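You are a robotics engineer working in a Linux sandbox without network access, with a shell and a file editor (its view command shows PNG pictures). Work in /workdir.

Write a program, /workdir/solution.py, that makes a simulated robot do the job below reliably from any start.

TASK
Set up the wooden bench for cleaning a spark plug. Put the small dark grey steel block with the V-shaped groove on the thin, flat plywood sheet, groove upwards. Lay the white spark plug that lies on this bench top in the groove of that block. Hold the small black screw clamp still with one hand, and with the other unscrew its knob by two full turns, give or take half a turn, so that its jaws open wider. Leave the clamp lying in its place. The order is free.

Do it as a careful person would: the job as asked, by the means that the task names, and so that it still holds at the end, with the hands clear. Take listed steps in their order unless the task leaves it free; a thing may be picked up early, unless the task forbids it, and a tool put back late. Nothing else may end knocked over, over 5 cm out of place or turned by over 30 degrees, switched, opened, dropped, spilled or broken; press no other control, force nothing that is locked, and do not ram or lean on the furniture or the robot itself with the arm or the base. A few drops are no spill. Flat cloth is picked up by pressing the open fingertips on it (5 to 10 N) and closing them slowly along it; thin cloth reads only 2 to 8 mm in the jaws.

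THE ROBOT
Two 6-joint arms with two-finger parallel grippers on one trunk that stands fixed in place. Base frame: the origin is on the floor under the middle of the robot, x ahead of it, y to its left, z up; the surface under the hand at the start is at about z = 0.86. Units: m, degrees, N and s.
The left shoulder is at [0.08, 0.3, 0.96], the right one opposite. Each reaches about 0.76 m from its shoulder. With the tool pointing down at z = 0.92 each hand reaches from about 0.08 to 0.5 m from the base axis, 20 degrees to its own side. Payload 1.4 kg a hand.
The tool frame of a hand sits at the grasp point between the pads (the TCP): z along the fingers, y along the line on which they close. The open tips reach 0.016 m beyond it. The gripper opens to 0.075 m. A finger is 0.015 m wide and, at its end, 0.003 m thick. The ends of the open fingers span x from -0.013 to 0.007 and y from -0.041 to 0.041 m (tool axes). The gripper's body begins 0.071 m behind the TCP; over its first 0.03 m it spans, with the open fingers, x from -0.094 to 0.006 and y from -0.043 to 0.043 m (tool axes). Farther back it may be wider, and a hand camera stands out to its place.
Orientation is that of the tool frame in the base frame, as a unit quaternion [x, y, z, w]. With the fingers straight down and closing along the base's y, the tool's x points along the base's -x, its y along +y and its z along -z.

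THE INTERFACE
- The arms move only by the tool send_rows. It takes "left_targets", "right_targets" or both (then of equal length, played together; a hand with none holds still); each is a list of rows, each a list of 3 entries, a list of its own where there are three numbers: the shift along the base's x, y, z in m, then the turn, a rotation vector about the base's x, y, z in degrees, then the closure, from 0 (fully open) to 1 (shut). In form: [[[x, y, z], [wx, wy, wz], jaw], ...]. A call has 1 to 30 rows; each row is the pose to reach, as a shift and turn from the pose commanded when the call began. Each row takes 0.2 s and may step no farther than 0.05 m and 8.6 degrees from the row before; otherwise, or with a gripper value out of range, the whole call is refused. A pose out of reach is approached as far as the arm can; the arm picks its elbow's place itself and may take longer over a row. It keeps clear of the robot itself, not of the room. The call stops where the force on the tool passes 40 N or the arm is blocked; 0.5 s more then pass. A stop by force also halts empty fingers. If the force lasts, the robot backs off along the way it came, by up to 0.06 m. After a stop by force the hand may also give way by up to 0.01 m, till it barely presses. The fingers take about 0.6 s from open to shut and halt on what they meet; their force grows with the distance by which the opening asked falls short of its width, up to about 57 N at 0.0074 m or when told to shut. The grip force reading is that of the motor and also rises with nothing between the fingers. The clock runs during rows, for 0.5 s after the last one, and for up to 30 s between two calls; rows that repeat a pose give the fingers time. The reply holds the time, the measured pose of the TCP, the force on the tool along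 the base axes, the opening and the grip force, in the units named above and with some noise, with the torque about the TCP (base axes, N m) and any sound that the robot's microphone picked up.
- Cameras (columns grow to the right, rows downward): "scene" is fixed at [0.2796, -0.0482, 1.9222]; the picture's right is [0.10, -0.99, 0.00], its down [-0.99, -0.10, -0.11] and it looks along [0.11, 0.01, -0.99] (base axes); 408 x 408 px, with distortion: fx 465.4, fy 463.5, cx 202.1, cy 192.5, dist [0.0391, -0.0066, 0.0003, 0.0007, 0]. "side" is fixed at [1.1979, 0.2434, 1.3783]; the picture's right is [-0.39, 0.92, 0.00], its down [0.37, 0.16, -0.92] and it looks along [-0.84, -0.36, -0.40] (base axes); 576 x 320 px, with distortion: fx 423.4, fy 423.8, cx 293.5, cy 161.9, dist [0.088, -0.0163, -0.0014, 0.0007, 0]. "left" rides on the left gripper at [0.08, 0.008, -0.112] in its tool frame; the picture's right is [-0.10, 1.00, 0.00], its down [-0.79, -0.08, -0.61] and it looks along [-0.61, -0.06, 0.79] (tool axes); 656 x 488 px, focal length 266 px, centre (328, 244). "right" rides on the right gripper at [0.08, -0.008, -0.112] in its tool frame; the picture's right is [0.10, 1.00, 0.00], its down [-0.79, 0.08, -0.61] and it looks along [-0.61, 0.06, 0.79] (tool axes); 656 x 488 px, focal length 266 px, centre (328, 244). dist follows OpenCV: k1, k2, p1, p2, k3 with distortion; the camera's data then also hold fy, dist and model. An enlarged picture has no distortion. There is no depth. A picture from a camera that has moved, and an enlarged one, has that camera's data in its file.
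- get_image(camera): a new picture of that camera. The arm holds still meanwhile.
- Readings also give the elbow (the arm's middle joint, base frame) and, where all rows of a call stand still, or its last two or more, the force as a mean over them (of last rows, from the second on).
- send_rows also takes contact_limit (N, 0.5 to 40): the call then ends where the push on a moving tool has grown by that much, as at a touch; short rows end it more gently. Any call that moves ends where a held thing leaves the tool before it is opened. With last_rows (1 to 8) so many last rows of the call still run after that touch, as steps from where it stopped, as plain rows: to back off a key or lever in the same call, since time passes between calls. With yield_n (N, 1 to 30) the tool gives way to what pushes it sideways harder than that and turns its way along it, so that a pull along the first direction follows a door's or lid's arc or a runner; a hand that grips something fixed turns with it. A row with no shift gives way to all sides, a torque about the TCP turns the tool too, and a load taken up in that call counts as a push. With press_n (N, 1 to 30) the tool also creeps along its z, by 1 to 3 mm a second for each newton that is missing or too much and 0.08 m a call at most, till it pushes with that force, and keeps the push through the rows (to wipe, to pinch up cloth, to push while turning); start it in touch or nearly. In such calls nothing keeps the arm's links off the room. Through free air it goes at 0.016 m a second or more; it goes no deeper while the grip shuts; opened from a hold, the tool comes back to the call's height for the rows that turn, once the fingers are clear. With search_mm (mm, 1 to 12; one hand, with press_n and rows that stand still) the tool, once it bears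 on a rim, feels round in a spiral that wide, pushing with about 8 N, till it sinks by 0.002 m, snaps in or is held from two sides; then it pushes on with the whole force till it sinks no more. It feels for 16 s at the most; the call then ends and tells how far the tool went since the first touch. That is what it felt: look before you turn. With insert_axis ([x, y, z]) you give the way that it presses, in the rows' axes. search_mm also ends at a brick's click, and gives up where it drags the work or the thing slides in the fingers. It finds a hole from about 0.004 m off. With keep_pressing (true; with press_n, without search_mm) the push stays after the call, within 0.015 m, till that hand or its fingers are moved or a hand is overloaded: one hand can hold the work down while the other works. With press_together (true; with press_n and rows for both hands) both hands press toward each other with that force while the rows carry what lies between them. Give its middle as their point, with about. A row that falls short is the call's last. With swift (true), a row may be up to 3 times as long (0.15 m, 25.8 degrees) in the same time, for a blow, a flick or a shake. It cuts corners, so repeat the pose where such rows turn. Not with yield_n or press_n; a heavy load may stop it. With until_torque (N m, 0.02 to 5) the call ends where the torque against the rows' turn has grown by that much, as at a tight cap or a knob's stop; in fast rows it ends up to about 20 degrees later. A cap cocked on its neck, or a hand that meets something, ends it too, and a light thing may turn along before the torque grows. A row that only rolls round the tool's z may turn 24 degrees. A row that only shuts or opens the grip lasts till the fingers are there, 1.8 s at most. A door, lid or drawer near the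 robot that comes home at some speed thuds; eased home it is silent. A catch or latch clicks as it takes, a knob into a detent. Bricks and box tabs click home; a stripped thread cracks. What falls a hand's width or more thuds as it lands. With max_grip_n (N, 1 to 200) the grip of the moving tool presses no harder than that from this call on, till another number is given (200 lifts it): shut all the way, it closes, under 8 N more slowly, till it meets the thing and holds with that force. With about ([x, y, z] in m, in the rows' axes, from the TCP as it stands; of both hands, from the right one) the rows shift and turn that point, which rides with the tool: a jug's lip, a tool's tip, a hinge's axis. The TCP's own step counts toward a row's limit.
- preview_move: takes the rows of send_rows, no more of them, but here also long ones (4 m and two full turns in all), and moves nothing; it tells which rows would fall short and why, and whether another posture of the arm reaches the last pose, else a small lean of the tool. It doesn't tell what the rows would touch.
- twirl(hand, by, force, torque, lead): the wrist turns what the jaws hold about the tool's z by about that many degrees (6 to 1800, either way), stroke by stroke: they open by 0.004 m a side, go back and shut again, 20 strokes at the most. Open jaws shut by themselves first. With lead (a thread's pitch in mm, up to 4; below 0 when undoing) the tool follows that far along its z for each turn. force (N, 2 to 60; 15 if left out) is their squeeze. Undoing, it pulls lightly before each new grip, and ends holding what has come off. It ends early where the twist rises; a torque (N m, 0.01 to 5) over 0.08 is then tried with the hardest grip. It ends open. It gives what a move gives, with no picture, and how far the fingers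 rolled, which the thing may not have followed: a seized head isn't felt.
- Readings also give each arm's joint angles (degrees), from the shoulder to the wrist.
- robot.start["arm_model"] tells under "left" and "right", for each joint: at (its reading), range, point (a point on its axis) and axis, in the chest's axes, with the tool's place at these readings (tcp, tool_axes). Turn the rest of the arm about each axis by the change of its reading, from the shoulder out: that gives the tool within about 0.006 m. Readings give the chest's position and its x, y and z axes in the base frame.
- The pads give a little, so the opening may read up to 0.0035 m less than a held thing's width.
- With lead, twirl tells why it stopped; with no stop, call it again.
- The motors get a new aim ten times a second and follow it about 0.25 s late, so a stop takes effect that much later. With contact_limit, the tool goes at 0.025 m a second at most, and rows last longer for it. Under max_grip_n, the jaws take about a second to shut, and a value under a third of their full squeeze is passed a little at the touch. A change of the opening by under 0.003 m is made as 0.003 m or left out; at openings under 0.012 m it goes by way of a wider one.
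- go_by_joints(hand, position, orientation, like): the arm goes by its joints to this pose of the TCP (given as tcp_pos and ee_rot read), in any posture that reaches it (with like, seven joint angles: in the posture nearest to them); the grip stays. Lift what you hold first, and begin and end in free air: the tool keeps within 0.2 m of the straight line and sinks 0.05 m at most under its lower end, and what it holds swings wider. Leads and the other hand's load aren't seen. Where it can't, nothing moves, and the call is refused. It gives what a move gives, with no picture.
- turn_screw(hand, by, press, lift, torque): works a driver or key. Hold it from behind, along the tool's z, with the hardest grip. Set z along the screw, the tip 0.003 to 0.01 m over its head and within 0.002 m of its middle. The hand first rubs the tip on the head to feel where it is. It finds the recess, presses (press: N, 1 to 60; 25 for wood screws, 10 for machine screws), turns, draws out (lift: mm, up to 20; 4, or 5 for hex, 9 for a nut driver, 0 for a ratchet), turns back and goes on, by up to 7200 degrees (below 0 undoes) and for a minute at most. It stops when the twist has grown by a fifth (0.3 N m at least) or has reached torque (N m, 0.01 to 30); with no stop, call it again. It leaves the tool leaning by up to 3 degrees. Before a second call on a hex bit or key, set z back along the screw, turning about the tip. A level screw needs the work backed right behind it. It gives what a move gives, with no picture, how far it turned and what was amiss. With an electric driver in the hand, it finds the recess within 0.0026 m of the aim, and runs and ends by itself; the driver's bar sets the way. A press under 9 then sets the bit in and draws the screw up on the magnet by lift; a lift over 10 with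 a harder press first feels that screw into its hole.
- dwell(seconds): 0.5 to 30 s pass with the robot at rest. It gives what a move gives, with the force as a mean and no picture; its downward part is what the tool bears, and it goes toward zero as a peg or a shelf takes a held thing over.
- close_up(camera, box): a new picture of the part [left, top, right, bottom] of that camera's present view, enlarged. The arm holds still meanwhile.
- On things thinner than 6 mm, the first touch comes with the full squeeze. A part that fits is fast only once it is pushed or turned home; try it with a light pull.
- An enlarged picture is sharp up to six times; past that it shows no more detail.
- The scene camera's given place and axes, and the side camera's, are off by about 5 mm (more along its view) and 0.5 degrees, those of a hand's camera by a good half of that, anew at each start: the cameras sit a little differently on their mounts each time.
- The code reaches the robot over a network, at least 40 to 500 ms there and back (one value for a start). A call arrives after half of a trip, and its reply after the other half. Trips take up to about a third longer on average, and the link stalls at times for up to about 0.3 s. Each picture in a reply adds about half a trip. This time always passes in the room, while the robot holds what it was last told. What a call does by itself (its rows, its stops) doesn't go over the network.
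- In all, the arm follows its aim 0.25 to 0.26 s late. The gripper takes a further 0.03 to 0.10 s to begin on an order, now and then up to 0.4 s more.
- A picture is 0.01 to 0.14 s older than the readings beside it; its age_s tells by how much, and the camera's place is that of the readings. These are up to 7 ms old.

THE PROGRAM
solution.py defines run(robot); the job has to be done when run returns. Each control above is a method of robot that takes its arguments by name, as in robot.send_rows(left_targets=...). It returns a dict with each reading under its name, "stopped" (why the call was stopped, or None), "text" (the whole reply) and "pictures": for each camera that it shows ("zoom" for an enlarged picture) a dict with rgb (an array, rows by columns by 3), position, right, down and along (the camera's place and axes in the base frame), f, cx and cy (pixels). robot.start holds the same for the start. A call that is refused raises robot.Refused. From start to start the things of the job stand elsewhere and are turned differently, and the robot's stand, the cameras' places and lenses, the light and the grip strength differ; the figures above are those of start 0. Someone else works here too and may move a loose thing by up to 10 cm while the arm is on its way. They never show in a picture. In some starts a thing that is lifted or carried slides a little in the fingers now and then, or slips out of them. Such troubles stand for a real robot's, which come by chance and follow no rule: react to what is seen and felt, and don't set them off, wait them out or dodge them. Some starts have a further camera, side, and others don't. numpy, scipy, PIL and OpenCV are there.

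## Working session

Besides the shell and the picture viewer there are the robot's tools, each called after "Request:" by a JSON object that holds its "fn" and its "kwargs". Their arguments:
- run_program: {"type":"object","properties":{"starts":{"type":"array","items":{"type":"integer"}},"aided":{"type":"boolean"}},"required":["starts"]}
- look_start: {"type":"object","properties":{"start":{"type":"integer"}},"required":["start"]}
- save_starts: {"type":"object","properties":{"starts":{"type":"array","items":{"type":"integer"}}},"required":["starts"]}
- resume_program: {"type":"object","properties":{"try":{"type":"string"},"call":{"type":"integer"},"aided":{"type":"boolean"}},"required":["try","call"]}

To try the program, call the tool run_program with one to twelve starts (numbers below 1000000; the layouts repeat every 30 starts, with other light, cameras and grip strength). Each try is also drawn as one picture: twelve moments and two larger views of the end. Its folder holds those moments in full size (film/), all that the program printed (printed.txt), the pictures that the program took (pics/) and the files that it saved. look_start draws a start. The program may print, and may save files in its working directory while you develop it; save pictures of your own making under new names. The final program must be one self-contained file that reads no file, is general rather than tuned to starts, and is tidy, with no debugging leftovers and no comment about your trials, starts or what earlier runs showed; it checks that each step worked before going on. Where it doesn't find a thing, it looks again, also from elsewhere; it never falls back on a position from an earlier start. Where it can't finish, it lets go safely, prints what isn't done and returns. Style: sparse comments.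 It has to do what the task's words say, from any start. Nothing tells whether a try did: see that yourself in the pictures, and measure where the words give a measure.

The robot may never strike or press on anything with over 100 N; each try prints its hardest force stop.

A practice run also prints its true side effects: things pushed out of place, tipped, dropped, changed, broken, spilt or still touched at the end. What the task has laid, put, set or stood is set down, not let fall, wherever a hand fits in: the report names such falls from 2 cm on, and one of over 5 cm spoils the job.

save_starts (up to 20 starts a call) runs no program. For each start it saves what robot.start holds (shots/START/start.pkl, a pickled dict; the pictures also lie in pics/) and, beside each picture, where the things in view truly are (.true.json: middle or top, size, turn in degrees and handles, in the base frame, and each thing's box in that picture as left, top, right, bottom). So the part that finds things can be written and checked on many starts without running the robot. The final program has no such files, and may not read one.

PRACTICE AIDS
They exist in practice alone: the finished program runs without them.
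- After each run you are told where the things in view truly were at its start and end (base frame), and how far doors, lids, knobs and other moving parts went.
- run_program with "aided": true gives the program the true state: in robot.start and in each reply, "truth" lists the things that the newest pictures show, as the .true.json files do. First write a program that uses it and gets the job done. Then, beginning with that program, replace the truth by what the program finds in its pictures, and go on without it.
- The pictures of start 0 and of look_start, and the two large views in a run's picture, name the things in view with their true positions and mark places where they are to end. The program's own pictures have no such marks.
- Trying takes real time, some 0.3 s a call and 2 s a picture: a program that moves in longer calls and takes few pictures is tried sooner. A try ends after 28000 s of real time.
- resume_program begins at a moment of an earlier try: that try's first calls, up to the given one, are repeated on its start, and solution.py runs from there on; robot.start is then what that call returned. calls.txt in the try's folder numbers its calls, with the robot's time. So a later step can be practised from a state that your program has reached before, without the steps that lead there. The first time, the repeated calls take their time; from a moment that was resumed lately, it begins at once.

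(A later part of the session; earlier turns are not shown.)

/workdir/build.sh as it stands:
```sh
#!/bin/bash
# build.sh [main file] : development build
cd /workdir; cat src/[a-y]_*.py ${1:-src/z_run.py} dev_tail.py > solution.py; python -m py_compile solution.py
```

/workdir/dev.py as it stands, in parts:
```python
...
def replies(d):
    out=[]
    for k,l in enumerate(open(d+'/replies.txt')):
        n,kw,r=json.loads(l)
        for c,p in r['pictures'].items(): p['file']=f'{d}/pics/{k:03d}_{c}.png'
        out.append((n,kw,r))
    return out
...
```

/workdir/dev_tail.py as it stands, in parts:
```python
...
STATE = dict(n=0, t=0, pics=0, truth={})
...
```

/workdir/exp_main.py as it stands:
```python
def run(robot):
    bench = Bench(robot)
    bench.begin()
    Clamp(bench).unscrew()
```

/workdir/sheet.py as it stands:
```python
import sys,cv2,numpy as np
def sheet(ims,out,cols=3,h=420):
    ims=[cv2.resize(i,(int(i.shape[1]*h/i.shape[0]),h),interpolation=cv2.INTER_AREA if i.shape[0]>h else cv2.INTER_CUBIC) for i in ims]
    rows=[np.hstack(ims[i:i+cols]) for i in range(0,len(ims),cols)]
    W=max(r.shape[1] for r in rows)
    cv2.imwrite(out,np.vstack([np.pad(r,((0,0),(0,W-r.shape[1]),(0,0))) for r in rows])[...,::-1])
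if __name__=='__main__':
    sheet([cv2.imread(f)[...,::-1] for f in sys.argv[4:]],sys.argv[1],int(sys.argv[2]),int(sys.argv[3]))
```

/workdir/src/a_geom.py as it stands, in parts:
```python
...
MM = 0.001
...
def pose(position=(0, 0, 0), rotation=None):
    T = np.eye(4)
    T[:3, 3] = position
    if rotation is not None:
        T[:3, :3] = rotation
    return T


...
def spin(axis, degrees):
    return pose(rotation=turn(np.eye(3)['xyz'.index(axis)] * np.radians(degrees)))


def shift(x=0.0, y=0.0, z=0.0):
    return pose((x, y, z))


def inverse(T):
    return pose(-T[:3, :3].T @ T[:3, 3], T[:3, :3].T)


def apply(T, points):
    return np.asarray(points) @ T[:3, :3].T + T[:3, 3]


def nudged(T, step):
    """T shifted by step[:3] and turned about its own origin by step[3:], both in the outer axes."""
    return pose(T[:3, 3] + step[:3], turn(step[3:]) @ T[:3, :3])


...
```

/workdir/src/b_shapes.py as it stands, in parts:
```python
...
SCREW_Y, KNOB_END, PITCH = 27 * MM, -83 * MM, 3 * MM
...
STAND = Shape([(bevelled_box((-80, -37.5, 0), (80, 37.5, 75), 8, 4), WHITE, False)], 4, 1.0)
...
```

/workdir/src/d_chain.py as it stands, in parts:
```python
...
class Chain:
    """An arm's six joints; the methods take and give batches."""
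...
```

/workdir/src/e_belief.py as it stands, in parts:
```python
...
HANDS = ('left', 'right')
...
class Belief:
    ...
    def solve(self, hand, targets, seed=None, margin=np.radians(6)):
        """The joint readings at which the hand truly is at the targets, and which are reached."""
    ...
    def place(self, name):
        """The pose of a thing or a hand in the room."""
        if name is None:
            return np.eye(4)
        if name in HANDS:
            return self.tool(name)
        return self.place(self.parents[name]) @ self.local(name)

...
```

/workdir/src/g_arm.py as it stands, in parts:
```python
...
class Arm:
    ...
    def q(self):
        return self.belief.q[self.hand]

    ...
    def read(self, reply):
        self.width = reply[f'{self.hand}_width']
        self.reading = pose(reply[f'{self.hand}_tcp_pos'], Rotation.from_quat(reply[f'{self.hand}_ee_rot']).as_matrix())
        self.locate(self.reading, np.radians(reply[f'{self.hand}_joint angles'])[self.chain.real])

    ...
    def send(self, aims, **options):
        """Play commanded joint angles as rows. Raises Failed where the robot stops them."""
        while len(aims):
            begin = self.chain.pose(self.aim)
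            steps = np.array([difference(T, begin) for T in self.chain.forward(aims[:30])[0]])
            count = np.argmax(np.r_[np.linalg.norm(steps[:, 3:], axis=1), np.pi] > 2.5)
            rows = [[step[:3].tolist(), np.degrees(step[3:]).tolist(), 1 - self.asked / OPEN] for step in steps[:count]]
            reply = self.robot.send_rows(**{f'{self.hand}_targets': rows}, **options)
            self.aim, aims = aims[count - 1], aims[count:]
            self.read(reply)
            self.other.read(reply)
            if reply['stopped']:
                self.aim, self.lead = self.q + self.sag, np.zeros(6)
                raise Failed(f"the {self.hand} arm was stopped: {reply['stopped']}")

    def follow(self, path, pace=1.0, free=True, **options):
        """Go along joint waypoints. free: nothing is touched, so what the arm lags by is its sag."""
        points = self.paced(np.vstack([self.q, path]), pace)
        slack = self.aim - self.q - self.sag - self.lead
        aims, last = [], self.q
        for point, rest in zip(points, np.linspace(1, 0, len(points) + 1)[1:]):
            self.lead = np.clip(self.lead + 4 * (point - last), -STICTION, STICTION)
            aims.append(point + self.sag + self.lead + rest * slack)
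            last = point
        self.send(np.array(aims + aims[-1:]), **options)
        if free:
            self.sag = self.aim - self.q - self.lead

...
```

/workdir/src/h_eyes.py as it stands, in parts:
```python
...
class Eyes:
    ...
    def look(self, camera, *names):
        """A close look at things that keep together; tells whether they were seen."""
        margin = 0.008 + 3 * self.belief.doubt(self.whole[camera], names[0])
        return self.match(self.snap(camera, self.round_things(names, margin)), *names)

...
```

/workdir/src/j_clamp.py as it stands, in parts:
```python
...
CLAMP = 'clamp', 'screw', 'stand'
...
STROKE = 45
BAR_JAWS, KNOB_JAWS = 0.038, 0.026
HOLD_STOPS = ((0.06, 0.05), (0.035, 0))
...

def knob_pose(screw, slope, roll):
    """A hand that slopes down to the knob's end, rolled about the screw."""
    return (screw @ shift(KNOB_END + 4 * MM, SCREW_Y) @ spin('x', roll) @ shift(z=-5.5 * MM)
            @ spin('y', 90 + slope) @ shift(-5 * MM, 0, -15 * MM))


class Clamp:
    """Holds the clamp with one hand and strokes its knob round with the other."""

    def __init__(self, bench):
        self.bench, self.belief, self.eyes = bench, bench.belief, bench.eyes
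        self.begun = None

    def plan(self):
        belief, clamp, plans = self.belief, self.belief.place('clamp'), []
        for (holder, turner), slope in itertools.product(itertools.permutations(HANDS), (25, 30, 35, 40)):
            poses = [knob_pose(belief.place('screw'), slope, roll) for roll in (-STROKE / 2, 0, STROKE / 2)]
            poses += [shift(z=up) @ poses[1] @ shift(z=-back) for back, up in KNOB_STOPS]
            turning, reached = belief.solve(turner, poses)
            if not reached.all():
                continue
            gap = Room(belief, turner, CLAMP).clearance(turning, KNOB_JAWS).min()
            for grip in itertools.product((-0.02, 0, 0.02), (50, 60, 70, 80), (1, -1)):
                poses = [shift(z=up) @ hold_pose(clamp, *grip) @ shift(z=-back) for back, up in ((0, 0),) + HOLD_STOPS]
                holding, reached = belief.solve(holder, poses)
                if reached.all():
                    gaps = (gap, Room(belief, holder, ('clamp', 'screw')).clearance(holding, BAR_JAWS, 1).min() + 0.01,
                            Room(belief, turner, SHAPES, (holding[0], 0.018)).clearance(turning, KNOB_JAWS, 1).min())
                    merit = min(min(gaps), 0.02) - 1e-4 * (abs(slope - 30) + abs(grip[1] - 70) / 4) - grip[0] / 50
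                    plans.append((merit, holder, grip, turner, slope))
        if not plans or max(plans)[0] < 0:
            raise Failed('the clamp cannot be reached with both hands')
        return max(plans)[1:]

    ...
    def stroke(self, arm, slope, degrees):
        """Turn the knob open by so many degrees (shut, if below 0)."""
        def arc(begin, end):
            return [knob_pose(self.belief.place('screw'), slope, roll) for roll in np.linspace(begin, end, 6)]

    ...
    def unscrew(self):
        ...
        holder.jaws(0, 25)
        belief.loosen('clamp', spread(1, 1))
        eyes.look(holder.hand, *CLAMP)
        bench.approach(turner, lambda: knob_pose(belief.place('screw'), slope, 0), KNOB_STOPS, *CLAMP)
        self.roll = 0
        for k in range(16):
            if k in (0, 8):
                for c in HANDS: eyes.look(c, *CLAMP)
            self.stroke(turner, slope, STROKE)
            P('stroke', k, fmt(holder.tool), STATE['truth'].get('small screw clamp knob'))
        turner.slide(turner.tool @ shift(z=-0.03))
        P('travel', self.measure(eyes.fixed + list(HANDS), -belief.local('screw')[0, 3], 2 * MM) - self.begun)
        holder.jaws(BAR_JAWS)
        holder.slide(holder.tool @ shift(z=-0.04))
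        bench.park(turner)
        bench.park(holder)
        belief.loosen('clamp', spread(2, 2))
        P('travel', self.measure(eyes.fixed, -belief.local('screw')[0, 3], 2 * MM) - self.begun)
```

```bash
cd /workdir; d=$(ls -d runs/*_start9 | tail -1); grep -v cand $d/log.txt | sed 's/  */ /g; s/clamp+screw+stand/C/' | cut -c1-170 | tail -n +13 | head -42; tail -8 $d/log.txt | cut -c1-200
```

```text
[20 t11] fit#8 scene:clamp+screw score 0.75 [0.79 0.7 ] [1. 1.] step [-0.2 -0.1 -1. ] [-0. 0.1 -0. ] at (601.4,42.5,945.0 h-0.2 t0.1) 0.1s
[21 t11] fit#9 side:clamp+screw score 0.72 [0.75 0.69] [0.8 0.69] step [ 3.1 5. -3.4] [-0.1 0.4 0.1] at (600.5,47.8,940.6 h-0.6 t0.1) 0.6s
[21 t11] plan right (-0.02, 70, -1) left 30 begun -0.00029452984834722913
[23 t30] fit#10 left:C score 0.52 [0.55 0.45 0.59] [0.95 0.88 0.5 ] step [ 3.9 -9.8 -1.8] [ 2. -0.3 1.8] at (600.7,49.3,935.2 h-1.0 t2.6) 0.8s
[26 t43] fit#11 right:C score 0.63 [0.7 0.53 0.69] [0.95 1. 0.44] step [ 6.3 -0.9 -0.8] [-0.1 1.5 1.9] at (597.6,47.7,942.9 h1.0 t1.7) 0.8s
[28 t50] fit#12 right:C score 0.52 [0.45 0.49 0.62] [1. 0.33 0.71] step [ 0.6 -1.2 1.2] [ 0.4 -0.3 -0.1] at (603.2,44.3,943.8 h-0.7 t0.2) 0.8s
[30 t54] fit#13 right:C score 0.53 [0.52 0.33 0.63] [1. 0.28 0.63] step [ 0.8 -0.2 -0.1] [-0.1 0.4 -0.1] at (602.5,43.3,943.6 h-0.2 t0.5) 0.5s
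[35 t62] settle right 4 calls, before [-0.37 0.24 -2.41] left [ 0.79 -0.16 1.55] [ 0.01 -0.36 -0.06] sag [ 0.1 -0.18 -0.14 0.53 0.03 -0.31]
[36 t62] fit#14 right:C score 0.68 [0.71 0.65 0.62] [1. 0.12 0.58] step [-1.1 0.5 -0.1] [-0.2 0. -0.1] at (601.5,43.1,945.2 h-0.3 t0.2) 0.1s
[37 t64] jaws right 0 (25,) -> 17.8 grip 21.1 F [1.0, -0.2, -0.3] tool (576.5,1.8,943.9 h-20.5 t90.2)
[38 t64] fit#15 right:C score 0.61 [0.65 0.62 0.63] [0.66 0.12 0.59] step [ 0.2 -0.1 0.5] [-0.3 0.3 0.2] at (602.2,43.6,943.8 h-0.1 t0.4) 0.6s
[40 t71] fit#16 left:C score 0.61 [0.54 0.55 0.76] [0.64 0.89 0.56] step [0.4 0.2 0. ] [ 0.3 -1.1 0.3] at (602.3,43.8,944.0 h-1.2 t0.3) 0.6s
[42 t74] fit#17 left:C score 0.54 [0.64 0.42 0.66] [0.35 1. 0.64] step [ 1.4 -0.6 0. ] [-0. -0.1 0.3] at (602.5,45.2,943.4 h-0.7 t0.1) 0.4s
[47 t82] settle left 4 calls, before [ 1.83 -0.73 2.84] left [0.95 0.53 0.71] [-0.09 -0.25 0.21] sag [-0.08 -0.06 -0.16 -0.14 0.03 0.07]
[48 t82] fit#18 left:C score 0.45 [0.24 0.57 0.34] [0.25 0.97 0.64] step [-0.4 -0.4 -0.9] [-0.1 0.1 -0.2] at (601.4,43.9,943.3 h-0.7 t0.2) 0.1s
[49 t82] fit#19 right:C score 0.58 [0.65 0. 0.67] [0.59 0. 0.58] step [-0. -0.1 0. ] [-0.1 0. 0. ] at (602.2,44.2,943.8 h-0.7 t0.1) 0.1s
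[54 t90] settle left 4 calls, before [-2.52 0.03 -5.11] left [-1.63 0.37 -4.17] [ 0.24 0.66 -0.24] sag [ 0.04 0.76 1.05 2.93 -1.3 0.3 ]
[55 t92] jaws left 0 (12,) -> 15.9 grip 10.8 F [0.8, 1.2, 3.2] tool (514.7,66.5,952.4 h146.4 t117.5)
[57 t97] jaws left 26 () -> 25.9 grip 0.2 F [2.1, -0.5, 1.0] tool (506.9,74.3,940.6 h-149.2 t119.6)
[57 t97] stroke 0 (576.1,2.8,943.6 h-20.8 t90.0) {'name': 'small screw clamp knob', 'centre': [0.528, 0.073, 0.944], 'handles': [[0.528, 0.073, 0.944]], 'moves': 'turns',
[62 t106] settle left 4 calls, before [10.38 -4.62 21.75] left [-1.59 1.07 -4.61] [ 0.38 0.72 -0.01] sag [-0.26 0.2 -0.24 -0.73 0.22 -0.09]
[63 t108] jaws left 0 (12,) -> 16.2 grip 11.6 F [-0.7, -1.2, 2.4] tool (515.4,68.3,953.7 h145.8 t117.0)
[65 t114] jaws left 26 () -> 26.2 grip 0.0 F [0.0, 0.3, -0.2] tool (516.7,72.6,952.7 h-146.5 t116.6)
[65 t114] stroke 1 (576.3,2.6,943.6 h-20.8 t90.0) {'name': 'small screw clamp knob', 'centre': [0.528, 0.073, 0.944], 'handles': [[0.528, 0.073, 0.944]], 'moves': 'turns'
[70 t123] settle left 4 calls, before [-3.98 -0.87 -4.61] left [-2.77 0.77 -4.15] [ 0.72 1.13 -0.27] sag [ 0.07 0.68 1.09 3.2 -1.34 0.13]
[71 t125] jaws left 0 (12,) -> 15.9 grip 11.9 F [1.5, -1.6, 3.8] tool (514.5,68.1,952.2 h146.3 t117.0)
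[73 t130] jaws left 26 () -> 25.9 grip 0.0 F [1.4, -1.6, 0.6] tool (503.4,75.8,935.3 h-150.8 t120.7)
[73 t130] stroke 2 (576.2,2.7,943.6 h-20.8 t90.2) {'name': 'small screw clamp knob', 'centre': [0.527, 0.073, 0.944], 'handles': [[0.527, 0.073, 0.944]], 'moves': 'turns'
[78 t139] settle left 4 calls, before [10.84 -4.29 21.54] left [-1.24 1.4 -4.11] [ 0.53 0.87 -0.02] sag [-0.21 -0.06 -0.29 -0.55 0.22 -0.06]
[79 t141] jaws left 0 (12,) -> 16.2 grip 12.3 F [-3.2, 2.4, -0.1] tool (514.0,67.1,954.2 h145.8 t116.8)
[81 t146] jaws left 26 () -> 26.2 grip 0.0 F [-0.2, -0.5, -0.1] tool (515.5,73.6,953.0 h-146.3 t116.6)
[81 t146] stroke 3 (576.2,2.7,943.6 h-20.8 t90.2) {'name': 'small screw clamp knob', 'centre': [0.527, 0.073, 0.944], 'handles': [[0.527, 0.073, 0.944]], 'moves': 'turns'
[86 t155] settle left 4 calls, before [-3.22 -0.14 -4.9 ] left [-2.82 0.38 -4.21] [ 0.67 1.06 -0.44] sag [ 0.03 0.37 1.09 3.22 -1.38 0.01]
[87 t157] jaws left 0 (12,) -> 16.2 grip 13.1 F [0.7, -1.0, 3.4] tool (509.4,71.2,946.5 h146.3 t118.8)
[89 t161] jaws left 26 () -> 26.2 grip 0.1 F [3.9, -2.5, -0.3] tool (503.6,75.4,935.8 h-151.1 t120.8)
[89 t161] stroke 4 (576.1,2.7,943.6 h-20.7 t90.2) {'name': 'small screw clamp knob', 'centre': [0.526, 0.073, 0.944], 'handles': [[0.526, 0.073, 0.944]], 'moves': 'turns'
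[94 t171] settle left 4 calls, before [11.94 -5.11 19.21] left [-2.89 0.99 -4.64] [ 0.75 1. -0.13] sag [ 0.03 -0.14 -0.39 -0.75 0.19 0.14]
[95 t173] jaws left 0 (12,) -> 16.2 grip 10.9 F [-1.1, 0.2, 0.0] tool (514.4,67.9,954.7 h146.6 t116.8)
[97 t178] jaws left 26 () -> 26.2 grip 0.1 F [-0.6, 0.4, 0.0] tool (515.0,74.0,952.5 h-146.4 t116.9)
[97 t178] stroke 5 (576.1,2.7,943.6 h-20.7 t90.2) {'name': 'small screw clamp knob', 'centre': [0.526, 0.073, 0.944], 'handles': [[0.526, 0.073, 0.944]], 'moves': 'turns'
[102 t187] settle left 4 calls, before [-3.06 1.6 -4.86] left [ 2.45 -0.97 3.02] [-0.8 -0.76 0.09] sag [-0.03 -0.18 -0.15 -1.36 -0.45 0.11]
[103 t189] jaws left 0 (12,) -> 16.2 grip 9.1 F [1.4, -1.9, 0.6] tool (510.5,68.2,948.9 h145.3 t117.6)
[165 t318] fit#24 left:clamp+screw score 0.54 [0.67 0.51] [0.36 1.  ] step [-1.9 -0.8 -0.5] [-0.  -0.6 -0.1] at (601.8,41.9,943.8 h-1.5 t0.3) 0.2s
[166 t318] fit#25 right:clamp+screw score 0.59 [0.7 0.6] [0.62 0.12] step [ 0.1 -0.3  0.3] [ 0.1 -0.1  0.2] at (602.5,44.1,943.8 h-1.1 t0.2) 0.1s
[166 t318] travel 0.005890235320045015
[167 t320] jaws right 38 () -> 37.8 grip 0.2 F [0.2, -0.6, -0.9] tool (575.8,2.7,944.1 h-20.6 t90.3)
[172 t338] fit#26 scene:clamp+screw score 0.74 [0.8  0.68] [1.   0.99] step [ 0.4 -0.   1.2] [-1.1  1.1 -0.2] at (602.4,44.5,942.7 h-1.2 t1.5) 0.4s
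[173 t338] fit#27 side:clamp+screw score 0.70 [0.77 0.64] [1. 1.] step [-0.2 -1.3  0. ] [ 0.7  0.1 -1.2] at (602.3,44.0,944.0 h-0.8 t0.2) 0.4s
[173 t338] travel 0.006133256142645898
[173 t338] cpu 18.788097576
```

```bash
cd /workdir; cat > t9.py <<'EOF'
exec(open('dev.py').read())
np.set_printoptions(precision=2)
d=sys.argv[1];R=replies(d);st=R[0][2];C={h:Chain(st,h) for h in HANDS};aim={h:C[h].zero.copy() for h in HANDS};q=dict(aim)
for k,(n,kw,r) in enumerate(R):
    if n!='send_rows':continue
    h='left' if 'left_targets' in kw else 'right';row=kw[h+'_targets'][-1]
    a=C[h].solve(nudged(C[h].pose(aim[h]),np.r_[row[0],np.radians(row[1])]),np.radians(r[h+'_joint angles'])[C[h].real],-.1)[0][0]
    for g in HANDS:
        qq=C[g].solve(pose(r[g+'_tcp_pos'],Rotation.from_quat(r[g+'_ee_rot']).as_matrix()),np.radians(r[g+'_joint angles'])[C[g].real],-.1)[0][0]
        if g==h and int(sys.argv[2])<=k<=int(sys.argv[3]): print(k,h[0],len(kw[h+'_targets']),f"t{r['t']:.1f}",'daim',np.degrees(a-aim[h]),'dq',np.degrees(qq-q[h]),'lag',np.degrees(a-qq))
        q[g]=qq
    aim[h]=a
EOF
python t9.py runs/011_start9 29 50 | sed 's/  */ /g'; python -c "
import json
l=open('/workdir/runs/011_start9/replies.txt').readlines()[35];print(json.loads(l)[2]['text'])"
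```

```text
Traceback (most recent call last):
  File "/workdir/t9.py", line 3, in <module>
    d=sys.argv[1];R=replies(d);st=R[0][2];C={h:Chain(st,h) for h in HANDS};aim={h:C[h].zero.copy() for h in HANDS};q=dict(aim)
                    ~~~~~~~^^^
  File "<string>", line 35, in replies
FileNotFoundError: [Errno 2] No such file or directory: 'runs/011_start9/replies.txt'
Traceback (most recent call last):
  File "<string>", line 3, in <module>
    l=open('/workdir/runs/011_start9/replies.txt').readlines()[35];print(json.loads(l)[2]['text'])
      ~~~~^^^^^^^^^^^^^^^^^^^^^^^^^^^^^^^^^^^^^^^^
FileNotFoundError: [Errno 2] No such file or directory: '/workdir/runs/011_start9/replies.txt'
```

```bash
cd /workdir; ls runs/011_start9 | grep -v jpg; grep -n "replies" solution.py; grep -n "def __init__(self, robot)" -A4 dev_tail.py
```

```text
calls.txt
film
film.png
log.txt
pics
printed.txt
solution.py
1229:        self.file = open('replies.txt', 'w') if not getattr(robot, 'replay', 0) else None
11:    def __init__(self, robot):
12-        self.robot, self.start, self.Refused = robot, robot.start, robot.Refused
13-        self.file = open('replies.txt', 'w') if not getattr(robot, 'replay', 0) else None
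14-        self.keep('start', {}, robot.start)
15-    def keep(self, name, kw, r):
```

```bash
cd /workdir; sed -i "s/if not getattr(robot, 'replay', 0) else None/if 'DEVLOG' not in os.environ else None/" dev_tail.py; python - <<'EOF'
s=open('src/j_clamp.py').read()
a=s.index("def knob_pose");b=s.index("class Clamp")
s=s[:a]+'''def knob_pose(belief, slope, roll):
    """A hand that slopes down to the knob's end and is rolled about the screw, its tips short of the stand."""
    screw = belief.place('screw')
    front = apply(inverse(screw) @ belief.place('stand'), STAND.corners)[:, 0].min()
    return (screw @ shift(KNOB_END + np.clip(0.6 * (front - KNOB_END) + 1 * MM, 3 * MM, 8 * MM), SCREW_Y)
            @ spin('x', roll) @ spin('y', 90 + slope) @ shift(z=-16 * MM))


'''+s[b:]
s=s.replace("knob_pose(belief.place('screw'),","knob_pose(belief,").replace("knob_pose(self.belief.place('screw'),","knob_pose(self.belief,")
s=s.replace(", STATE['truth'].get('small screw clamp knob'))",")").replace("KNOB_JAWS = 0.038, 0.026","KNOB_JAWS = 0.038, 0.025")
s=s.replace("            self.stroke(turner, slope, STROKE)\n","            self.stroke(turner, slope, STROKE)\n            if k in (0, 4): eyes.look('side', *CLAMP)\n")
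open('src/j_clamp.py','w').write(s)
s=open('src/g_arm.py').read()
s=s.replace("            self.sag = self.aim - self.q - self.lead","            self.sag = np.clip(self.aim - self.q - self.lead, -0.02, 0.02)")
open('src/g_arm.py','w').write(s)
EOF
./build.sh exp_main.py
```

```text
(no output)
```

Request:
{"fn": "run_program", "kwargs": {"starts": [2]}}

```text
start 2: the program ran to its end; ended at 256 s after 147 calls; force stops 0; side effects: none; picture: runs/012_start2/film.png
truly, at the start (base frame, m): vee block middle [0.526, 0.05, 0.873], turned -38.0 degrees; plywood backing board middle [0.571, -0.149, 0.863], turned -94.0 degrees; spark plug middle [0.607, 0.274, 0.869], turned -156.0 degrees; small screw clamp middle [0.649, 0.045, 0.944], turned 180.0 degrees; small screw clamp knob middle [0.578, 0.072, 0.944], turned to 0.0 degrees (shut -2880.0, open 3360.0); drivers drawer middle [0.635, -0.46, 0.728], slid to 0.0 (shut 0.0, open 0.35); small screw clamp screw middle [0.635, 0.072, 0.944], slid to -0.0 (shut -0.024, open 0.028); salt block middle [0.65, 0.059, 0.897], turned -90.0 degrees; left batten screw middle [0.765, 0.24, 0.904], slid to 0.0 (shut 0.0, open 0.02); bits drawer middle [0.635, 0.05, 0.728], slid to 0.0 (shut 0.0, open 0.35); trimmer spares drawer middle [0.635, 0.56, 0.728], slid to 0.0 (shut 0.0, open 0.35); steel parts dish middle [0.765, 0.42, 0.876], turned -90.0 degrees; middle batten screw middle [0.765, 0.17, 0.904], slid to 0.0 (shut 0.0, open 0.02); pack H release button middle [0.782, -0.187, 0.881], slid to -0.0 (shut 0.0, open 0.003); spliced cable piece middle [0.8, -0.38, 0.864], turned -87.0 degrees; right batten screw middle [0.765, 0.1, 0.884], slid to 0.02 (shut 0.0, open 0.02)
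truly, at the end (base frame, m): vee block middle [0.526, 0.05, 0.873], turned -38.0 degrees; plywood backing board middle [0.571, -0.149, 0.863], turned -94.0 degrees; spark plug middle [0.607, 0.274, 0.869], turned -156.0 degrees; small screw clamp middle [0.653, 0.045, 0.944], turned 178.0 degrees; small screw clamp knob middle [0.583, 0.074, 0.944], turned to 6.9 degrees (shut -2880.0, open 3360.0)
truly, parts that move: small screw clamp knob turns from -2880 (shut) to 3360 (open) degrees: 0 at the start, 0 to 6.9 on the way, 6.9 at the end; drivers drawer slides from 0 (shut) to 350 (open) mm: 0 at the start, 0 to 0 on the way, 0 at the end; small screw clamp screw slides from -24 (shut) to 28 (open) mm: -0 at the start, -0 to 0.1 on the way, 0.1 at the end; left batten screw slides from 0 (shut) to 20 (open) mm: 0 at the start, 0 to 0 on the way, 0 at the end; bits drawer slides from 0 (shut) to 350 (open) mm: 0 at the start, 0 to 0 on the way, 0 at the end; trimmer spares drawer slides from 0 (shut) to 350 (open) mm: 0 at the start, 0 to 0 on the way, 0 at the end; middle batten screw slides from 0 (shut) to 20 (open) mm: 0 at the start, 0 to 0 on the way, 0 at the end; pack H release button slides from 0 (shut) to 3 (open) mm: -0 at the start, -0 to -0 on the way, -0 at the end
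```

```bash
cd /workdir; d=$(ls -d runs/*_start2 | tail -1); grep -E "settle|travel|jaws left 0" $d/log.txt | sed 's/  */ /g' | cut -c1-150 | head -24; tail -3 $d/log.txt | cut -c1-200; python t9.py $d 29 62 | sed 's/  */ /g'
```

```text
[31 t62] settle right 0 calls, before [ 0.01 -0.42 0.13] left [ 0.01 -0.42 0.13] [ 0.08 0.36 -0.08] sag [ 0.05 0.2 -0.26 -0.14 -0.02 0.19]
[43 t84] settle left 4 calls, before [ 1.72 -1.22 3.8 ] left [-1.35 1.11 -1.42] [0.07 0.49 0.02] sag [-0.1 -0.38 -0.06 -0.11 0.05 -0.11]
[50 t93] settle left 4 calls, before [ 0.24 0.04 -3.32] left [-0.06 0.78 1.78] [0.13 0.04 0.16] sag [-0.11 -0.38 0. 0.31 0.05 0.12]
[51 t96] jaws left 0 (12,) -> 0.0 grip 22.8 F [1.3, -0.4, -1.3] tool (547.6,69.6,947.9 h144.8 t116.5)
[58 t105] settle left 4 calls, before [ 1.5 -1.73 2.31] left [ 0.12 -1.76 -0.29] [-0.3 0.01 -0.3 ] sag [-0.07 -0.06 -0.08 0.24 -0.17 0.01]
[59 t108] jaws left 0 (12,) -> 0.0 grip 28.3 F [-2.2, 2.3, 1.5] tool (548.9,73.1,949.3 h143.9 t116.5)
[62 t112] settle left 1 calls, before [0.3 1.03 0.1 ] left [ 0.03 -0.97 -0.18] [ 0.01 -0.09 -0.14] sag [-0.11 -0.08 0.04 -0.01 -0.3 -0.29]
[63 t115] jaws left 0 (12,) -> 0.0 grip 26.1 F [-0.2, -0.5, 0.6] tool (550.1,71.0,949.0 h144.2 t116.7)
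[69 t124] settle left 4 calls, before [0.59 0.94 0.92] left [-0.62 0.34 -1.15] [-0.11 0.28 0.13] sag [-0.02 -0.09 -0.05 0.25 0.01 0.15]
[70 t126] jaws left 0 (12,) -> 0.0 grip 26.5 F [-2.6, 2.3, -1.5] tool (550.6,68.9,951.8 h143.6 t116.0)
[72 t129] settle left 0 calls, before [-0.2 0.23 -0.27] left [-0.2 0.23 -0.27] [0.04 0.04 0.04] sag [-0.02 -0.09 -0.01 0.28 0.05 0.17]
[73 t131] jaws left 0 (12,) -> 0.0 grip 29.2 F [-1.9, 1.5, 0.4] tool (548.6,71.8,948.4 h145.0 t116.7)
[79 t139] settle left 3 calls, before [0.88 0.14 0.7 ] left [ 0.06 -0.55 0.44] [-0.19 -0.06 0.16] sag [-0.06 -0.15 0.23 -0.06 0.06 -0.06]
[80 t142] jaws left 0 (12,) -> 0.0 grip 30.0 F [1.5, -1.4, -0.7] tool (549.2,72.0,948.3 h143.5 t116.3)
[86 t150] settle left 4 calls, before [ 1.56 -1.03 2. ] left [ 0.39 -0.87 0.61] [-0.02 -0.16 -0.16] sag [-0.03 -0.05 -0.21 0.34 0.03 -0.09]
[87 t153] jaws left 0 (12,) -> 0.0 grip 29.5 F [-2.1, 0.5, 1.3] tool (547.5,72.2,947.8 h144.8 t116.9)
[93 t162] settle left 4 calls, before [ 1.78 -0.86 1.29] left [-1.34 2.82 -2.34] [0.55 0.65 0.19] sag [-0.14 0.1 -0.21 0.35 -0.03 -0.2 ]
[94 t164] jaws left 0 (12,) -> 0.0 grip 28.5 F [-3.8, 3.9, -0.5] tool (552.1,66.9,953.4 h143.4 t115.5)
[101 t174] settle left 3 calls, before [-0.2 -0.02 1.52] left [ 0.34 0.72 -0.03] [ 0.01 -0.14 0.08] sag [-0.18 -0.08 -0.2 -0.3 0.17 -0.11]
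[102 t176] jaws left 0 (12,) -> 0.0 grip 18.2 F [2.3, -2.3, 0.1] tool (550.5,69.8,952.7 h144.0 t115.9)
[105 t181] settle left 1 calls, before [-0.87 -0.36 -0.88] left [0.33 0.04 0.38] [-0.08 -0.13 0.02] sag [-0.16 -0.15 -0.06 -0.29 -0.06 -0.26]
[106 t183] jaws left 0 (12,) -> 0.0 grip 29.2 F [1.8, -1.9, -0.5] tool (549.4,71.0,948.8 h143.8 t116.6)
[109 t187] settle left 1 calls, before [-0.5 0.85 -0.47] left [-0.3 -0.64 0.13] [-0.14 0. 0.15] sag [-0.13 -0.12 -0.27 0.35 -0.02 -0.09]
[110 t190] jaws left 0 (12,) -> 0.0 grip 24.6 F [-0.1, -0.5, -1.9] tool (550.4,71.6,950.2 h143.9 t116.2)
[147 t255] fit#29 side:clamp+screw score 0.70 [0.77 0.62] [1.   0.93] step [ 0.1 -0.1  0.3] [ 0.4 -0.1 -0.7] at (646.0,44.3,943.8 h-1.9 t0.5) 0.3s
[147 t255] travel -6.080441359788204e-06
[147 t255] cpu 17.001962261
29 r 10 t58.5 daim [ 2.46 11.48 -7.72 -3.81 1.69 1.15] dq [ 2.03 11.03 -6.56 -3.24 1.27 0.74] lag [ 0.25 0.89 -0.66 -0.56 0.18 0.1 ]
31 r 7 t61.6 daim [ 3.72 3.27 -6.96 3.56 3.88 -0.82] dq [ 3.75 3.41 -7.06 2.85 3.83 -0.68] lag [ 0.22 0.75 -0.56 0.16 0.23 -0.03]
33 r 2 t64.3 daim [ 0. -0. 0. -0. 0. -0.] dq [ 0.01 0.31 -0.38 -0.72 -0.05 0.62] lag [ 0.22 0.44 -0.18 0.87 0.28 -0.65]
35 l 26 t71.3 daim [ 89.97 7.01 21.92 -70.7 29.26 19.41] dq [ 89.79 6.11 21.35 -69.64 29.1 19.34] lag [ 0.24 0.44 0.6 -0.58 0.25 0.31]
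37 l 9 t74.9 daim [ -1.81 4.13 5.85 -10.56 -2.15 -2.15] dq [ -1.32 3.91 5.75 -10.35 -1.63 -1.67] lag [-0.25 0.66 0.7 -0.79 -0.26 -0.17]
39 l 6 t77.9 daim [-1.92 4.16 -3.26 -1.63 -1.33 -1.34] dq [-2.05 4.07 -1.96 -1.83 -1.59 -0.91] lag [-0.13 0.75 -0.6 -0.59 -0.01 -0.6 ]
40 l 3 t79.3 daim [ 0.46 0.09 -0.7 0.79 0.76 -0.43] dq [ 0.24 0.32 -0.82 0.19 0.53 -0.56] lag [ 0.1 0.52 -0.48 0. 0.22 -0.47]
41 l 3 t80.7 daim [-0.46 -1.15 0.6 -0. -0.77 0.57] dq [-0.22 -0.1 0.17 -0.25 -0.57 0.05] lag [-0.14 -0.53 -0.05 0.26 0.02 0.04]
42 l 3 t82.1 daim [ 0.44 -0.31 -0.27 0.25 0.8 0.07] dq [ 0.15 -0.01 -0.13 0.86 0.37 0.16] lag [ 0.15 -0.83 -0.18 -0.35 0.45 -0.05]
43 l 3 t83.6 daim [-0.25 -0.12 0.4 -1.2 -0.34 -0.43] dq [ 0.03 -0.02 -0.01 -1.14 0.09 -0.24] lag [-0.12 -0.94 0.23 -0.41 0.03 -0.23]
46 l 10 t87.6 daim [ 5.48 7.61 -8.71 6.33 15.28 -15.11] dq [ 5.29 6.11 -8.15 5.84 14.93 -15.06] lag [ 0.06 0.56 -0.34 0.08 0.38 -0.28]
47 l 3 t89.0 daim [-0.04 0.4 0.07 -0.52 0.08 0.25] dq [-0.02 0.18 0.06 -0.68 0.07 -0. ] lag [ 0.04 0.78 -0.32 0.24 0.39 -0.02]
48 l 3 t90.4 daim [ 0.04 0.21 -0.09 0.99 0.01 0.27] dq [ 0.04 0.51 -0.35 1.17 0.33 0.25] lag [ 0.05 0.48 -0.06 0.05 0.08 -0.01]
49 l 3 t91.8 daim [-0.13 -1.4 0.91 -1.2 -0.81 -0.62] dq [-0.07 -0.08 0.22 -0.63 -0.38 -0.51] lag [-0.02 -0.84 0.63 -0.52 -0.35 -0.12]
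50 l 3 t93.3 daim [ 0.15 -0.21 0.09 0.14 0.33 0.75] dq [ 0.07 -0.11 0.38 -0.49 -0.09 0.29] lag [ 0.06 -0.94 0.33 0.11 0.06 0.34]
51 l 2 t95.9 daim [-0. -0. 0. -0. -0. -0.] dq [ 0.17 -0.19 0.36 0.04 0.12 0.2 ] lag [-0.1 -0.75 -0.03 0.07 -0.06 0.14]
52 l 2 t97.3 daim [-0. -0. 0. -0. -0. -0.] dq [-0.04 0.04 -0.13 0.1 0.02 0.08] lag [-0.06 -0.79 0.11 -0.03 -0.09 0.06]
54 l 3 t99.4 daim [-0.38 0.04 -0.8 0.78 0.03 -0.56] dq [-0.24 -0.05 -0.06 0.46 -0.08 -0.29] lag [-0.2 -0.69 -0.62 0.29 0.02 -0.21]
55 l 3 t100.8 daim [ 0.38 0.46 -0.36 -0.9 0.3 -0.1 ] dq [ 0.23 0.02 -0.64 -0.39 0.16 -0.12] lag [-0.05 -0.25 -0.34 -0.22 0.16 -0.19]
56 l 3 t102.3 daim [-0.46 0.37 0.89 0.45 -0.51 0.07] dq [-0.27 0.01 0.22 0.09 -0.24 -0.1 ] lag [-0.23 0.1 0.33 0.15 -0.11 -0.02]
57 l 3 t103.7 daim [0.46 0.3 0.07 0.01 0.64 0.5 ] dq [ 0.19 0. 0.13 -0.28 0.11 0.33] lag [0.04 0.4 0.27 0.43 0.42 0.15]
58 l 3 t105.1 daim [-0.36 0.1 -0.31 0.51 0.03 -0.66] dq [-0.13 0.02 -0.04 0.42 0.37 -0.3 ] lag [-0.19 0.48 0. 0.52 0.08 -0.22]
59 l 2 t107.7 daim [-0. -0. 0. -0. -0. 0.] dq [ 0.04 0.01 0.09 0.36 0.09 -0.18] lag [-0.23 0.46 -0.08 0.17 -0.01 -0.03]
60 l 2 t109.2 daim [ 0. -0. 0. 0. -0. 0.] dq [-0.07 0.01 -0.05 0.07 -0.17 0.05] lag [-0.16 0.45 -0.03 0.1 0.16 -0.08]
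61 l 3 t110.6 daim [ 0.35 0.04 -0.27 -0.74 -0.84 0.52] dq [ 0.22 0.09 -0.14 -0.54 -0.13 0.39] lag [-0.03 0.39 -0.16 -0.1 -0.54 0.04]
62 l 3 t112.0 daim [-0.47 -0.37 0.4 -0.03 -0.12 -0.63] dq [-0.21 -0.13 0.04 0.2 -0.11 -0.08] lag [-0.28 0.15 0.19 -0.33 -0.55 -0.5 ]
```

```bash
cd /workdir && ls && wc -l src/*.py && cat build.sh exp_main.py dev_tail.py
```

```text
__pycache__
build.sh
cal.pkl
dev.py
dev_tail.py
exp_main.py
kin.py
lst.py
ortho.py
pics
rect.py
runs
sheet.py
shots
solution.py
src
start0
t1.py
t2.py
t3.py
t4.py
t5.py
t6.py
t7.py
t8.py
t9.py
v
   93 src/a_geom.py
  116 src/b_shapes.py
  236 src/c_vision.py
   68 src/d_chain.py
  141 src/e_belief.py
  114 src/f_room.py
   97 src/g_arm.py
  166 src/h_eyes.py
   70 src/i_bench.py
  114 src/j_clamp.py
 1215 total
#!/bin/bash
# build.sh [main file] : development build
cd /workdir; cat src/[a-y]_*.py ${1:-src/z_run.py} dev_tail.py > solution.py; python -m py_compile solution.py
def run(robot):
    bench = Bench(robot)
    bench.begin()
    Clamp(bench).unscrew()


# ======== development hooks
import json, time, traceback, os
np.set_printoptions(suppress=True, linewidth=220, precision=2)
LOG = open(os.environ.get('DEVLOG', 'log.txt'), 'w')
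STATE = dict(n=0, t=0, pics=0, truth={})
def P(*a): print(f"[{STATE['n']} t{STATE['t']:.0f}]", *a, file=LOG, flush=True)
def fmt(T): return f"({T[0,3]*1000:.1f},{T[1,3]*1000:.1f},{T[2,3]*1000:.1f} h{heading(T):.1f} t{tilt(T):.1f})"
class Recorder:
    def __init__(self, robot):
        self.robot, self.start, self.Refused = robot, robot.start, robot.Refused
        self.file = open('replies.txt', 'w') if 'DEVLOG' not in os.environ else None
        self.keep('start', {}, robot.start)
    def keep(self, name, kw, r):
        for t in r.get('truth') or []: STATE['truth'][t['name']] = t
        if self.file:
            r = dict(r); r['pictures'] = {k: dict(v, rgb=None) for k, v in r.get('pictures', {}).items()}
            print(json.dumps((name, kw, r), default=lambda a: a.tolist()), file=self.file, flush=True)
    def __getattr__(self, name):
        def call(**kw):
            r = getattr(self.robot, name)(**kw)
            STATE['n'] += 1; STATE['t'] = r.get('t', STATE['t']); STATE['last'] = r
            self.keep(name, kw, r)
            if r.get('stopped'): P('STOPPED', r['stopped'])
            return r
        return call
def draw(group, poses, col):
    im = group.view.rgb.copy(); im[group.view.covered > 0] = im[group.view.covered > 0] * .8 + [0, 0, 50]
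    for e in group.edges(poses):
        e = e.only(e.free & group.view.shows(e.pixels))
        for (u, v), oo in zip(e.pixels, e.outline):
            cv2.circle(im, (int(u * 8), int(v * 8)), 7, col if oo else (0, 160, 255), -1, cv2.LINE_AA, 3)
    return im
def wrap(cls, name):
    def deco(f):
        old = getattr(cls, name)
        setattr(cls, name, lambda *a, **k: f(old, *a, **k))
    return deco
OUT = os.environ.get('DEVOUT', '.')
@wrap(Eyes, 'best_fit')
def _(old, self, view, names):
    t0 = time.process_time(); score, found = old(self, view, names)
    STATE['pics'] += 1; g = self.group(view, names)
    priors = self.belief.expect(view, names)[0]
    poses = found[1] if found else priors
    d = difference(poses[0], priors[0]); sc, sh = g.agreement(poses)
    P(f"fit#{STATE['pics']} {view.camera}:{'+'.join(names)} score {score:.2f} {sc} {sh} step {(d[:3]*1000).round(1)} {np.degrees(d[3:]).round(1)} at {fmt(self.belief.camera(view) @ poses[0])} {time.process_time()-t0:.1f}s")
    im = draw(g, poses, (0, 255, 0) if score > LEAST[names[0]] else (255, 0, 0))
    cv2.putText(im, f"{STATE['pics']} {view.camera}:{names[0]} {score:.2f}", (4, 22), 0, .7, (255, 255, 0), 2)
    cv2.imwrite(f"{OUT}/fit{STATE['pics']:03d}.jpg", im[..., ::-1])
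    return score, found
@wrap(Eyes, 'find')
def _(old, self, name, camera, squares):
    t0 = time.process_time(); ok = old(self, name, camera, squares)
    P('find', name, camera, ok, fmt(self.belief.place(name)) if ok else '', f'{time.process_time()-t0:.1f}s')
    return ok
@wrap(Eyes, 'candidates')
def _(old, self, view, name, middle, radius):
    c = old(self, view, name, middle, radius); out = []
    for s, T in c:
        if all(distance(T, U)[0] > .015 for _, U in out): out.append((s, T))
    P('  cand', name, ' '.join(f'{s:.2f}{fmt(T)}' for s, T in out[:3]))
    return c
@wrap(Arm, 'settle')
def _(old, self, target, *a, **k):
    n = STATE['n']; before = difference(target, self.tool); m = old(self, target, *a, **k); d = difference(target, self.tool)
    P(f"settle {self.hand} {STATE['n']-n} calls, before {before[:3]*1000} left {d[:3]*1000} {np.degrees(d[3:])} sag {np.degrees(self.sag)}")
    return m
@wrap(Arm, 'jaws')
def _(old, self, width, *a, **k):
    old(self, width, *a, **k); r = STATE['last']
    P(f"jaws {self.hand} {width*1000:.0f} {a} -> {self.width*1000:.1f} grip {r[self.hand+'_gripper_force']} F {r[self.hand+'_wrist_force']} tool {fmt(self.tool)}")
_run = run
def run(robot):
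    try: _run(Recorder(robot))
    except Exception:
        P(traceback.format_exc()); print(traceback.format_exc().splitlines()[-1])
    P('cpu', time.process_time())
```

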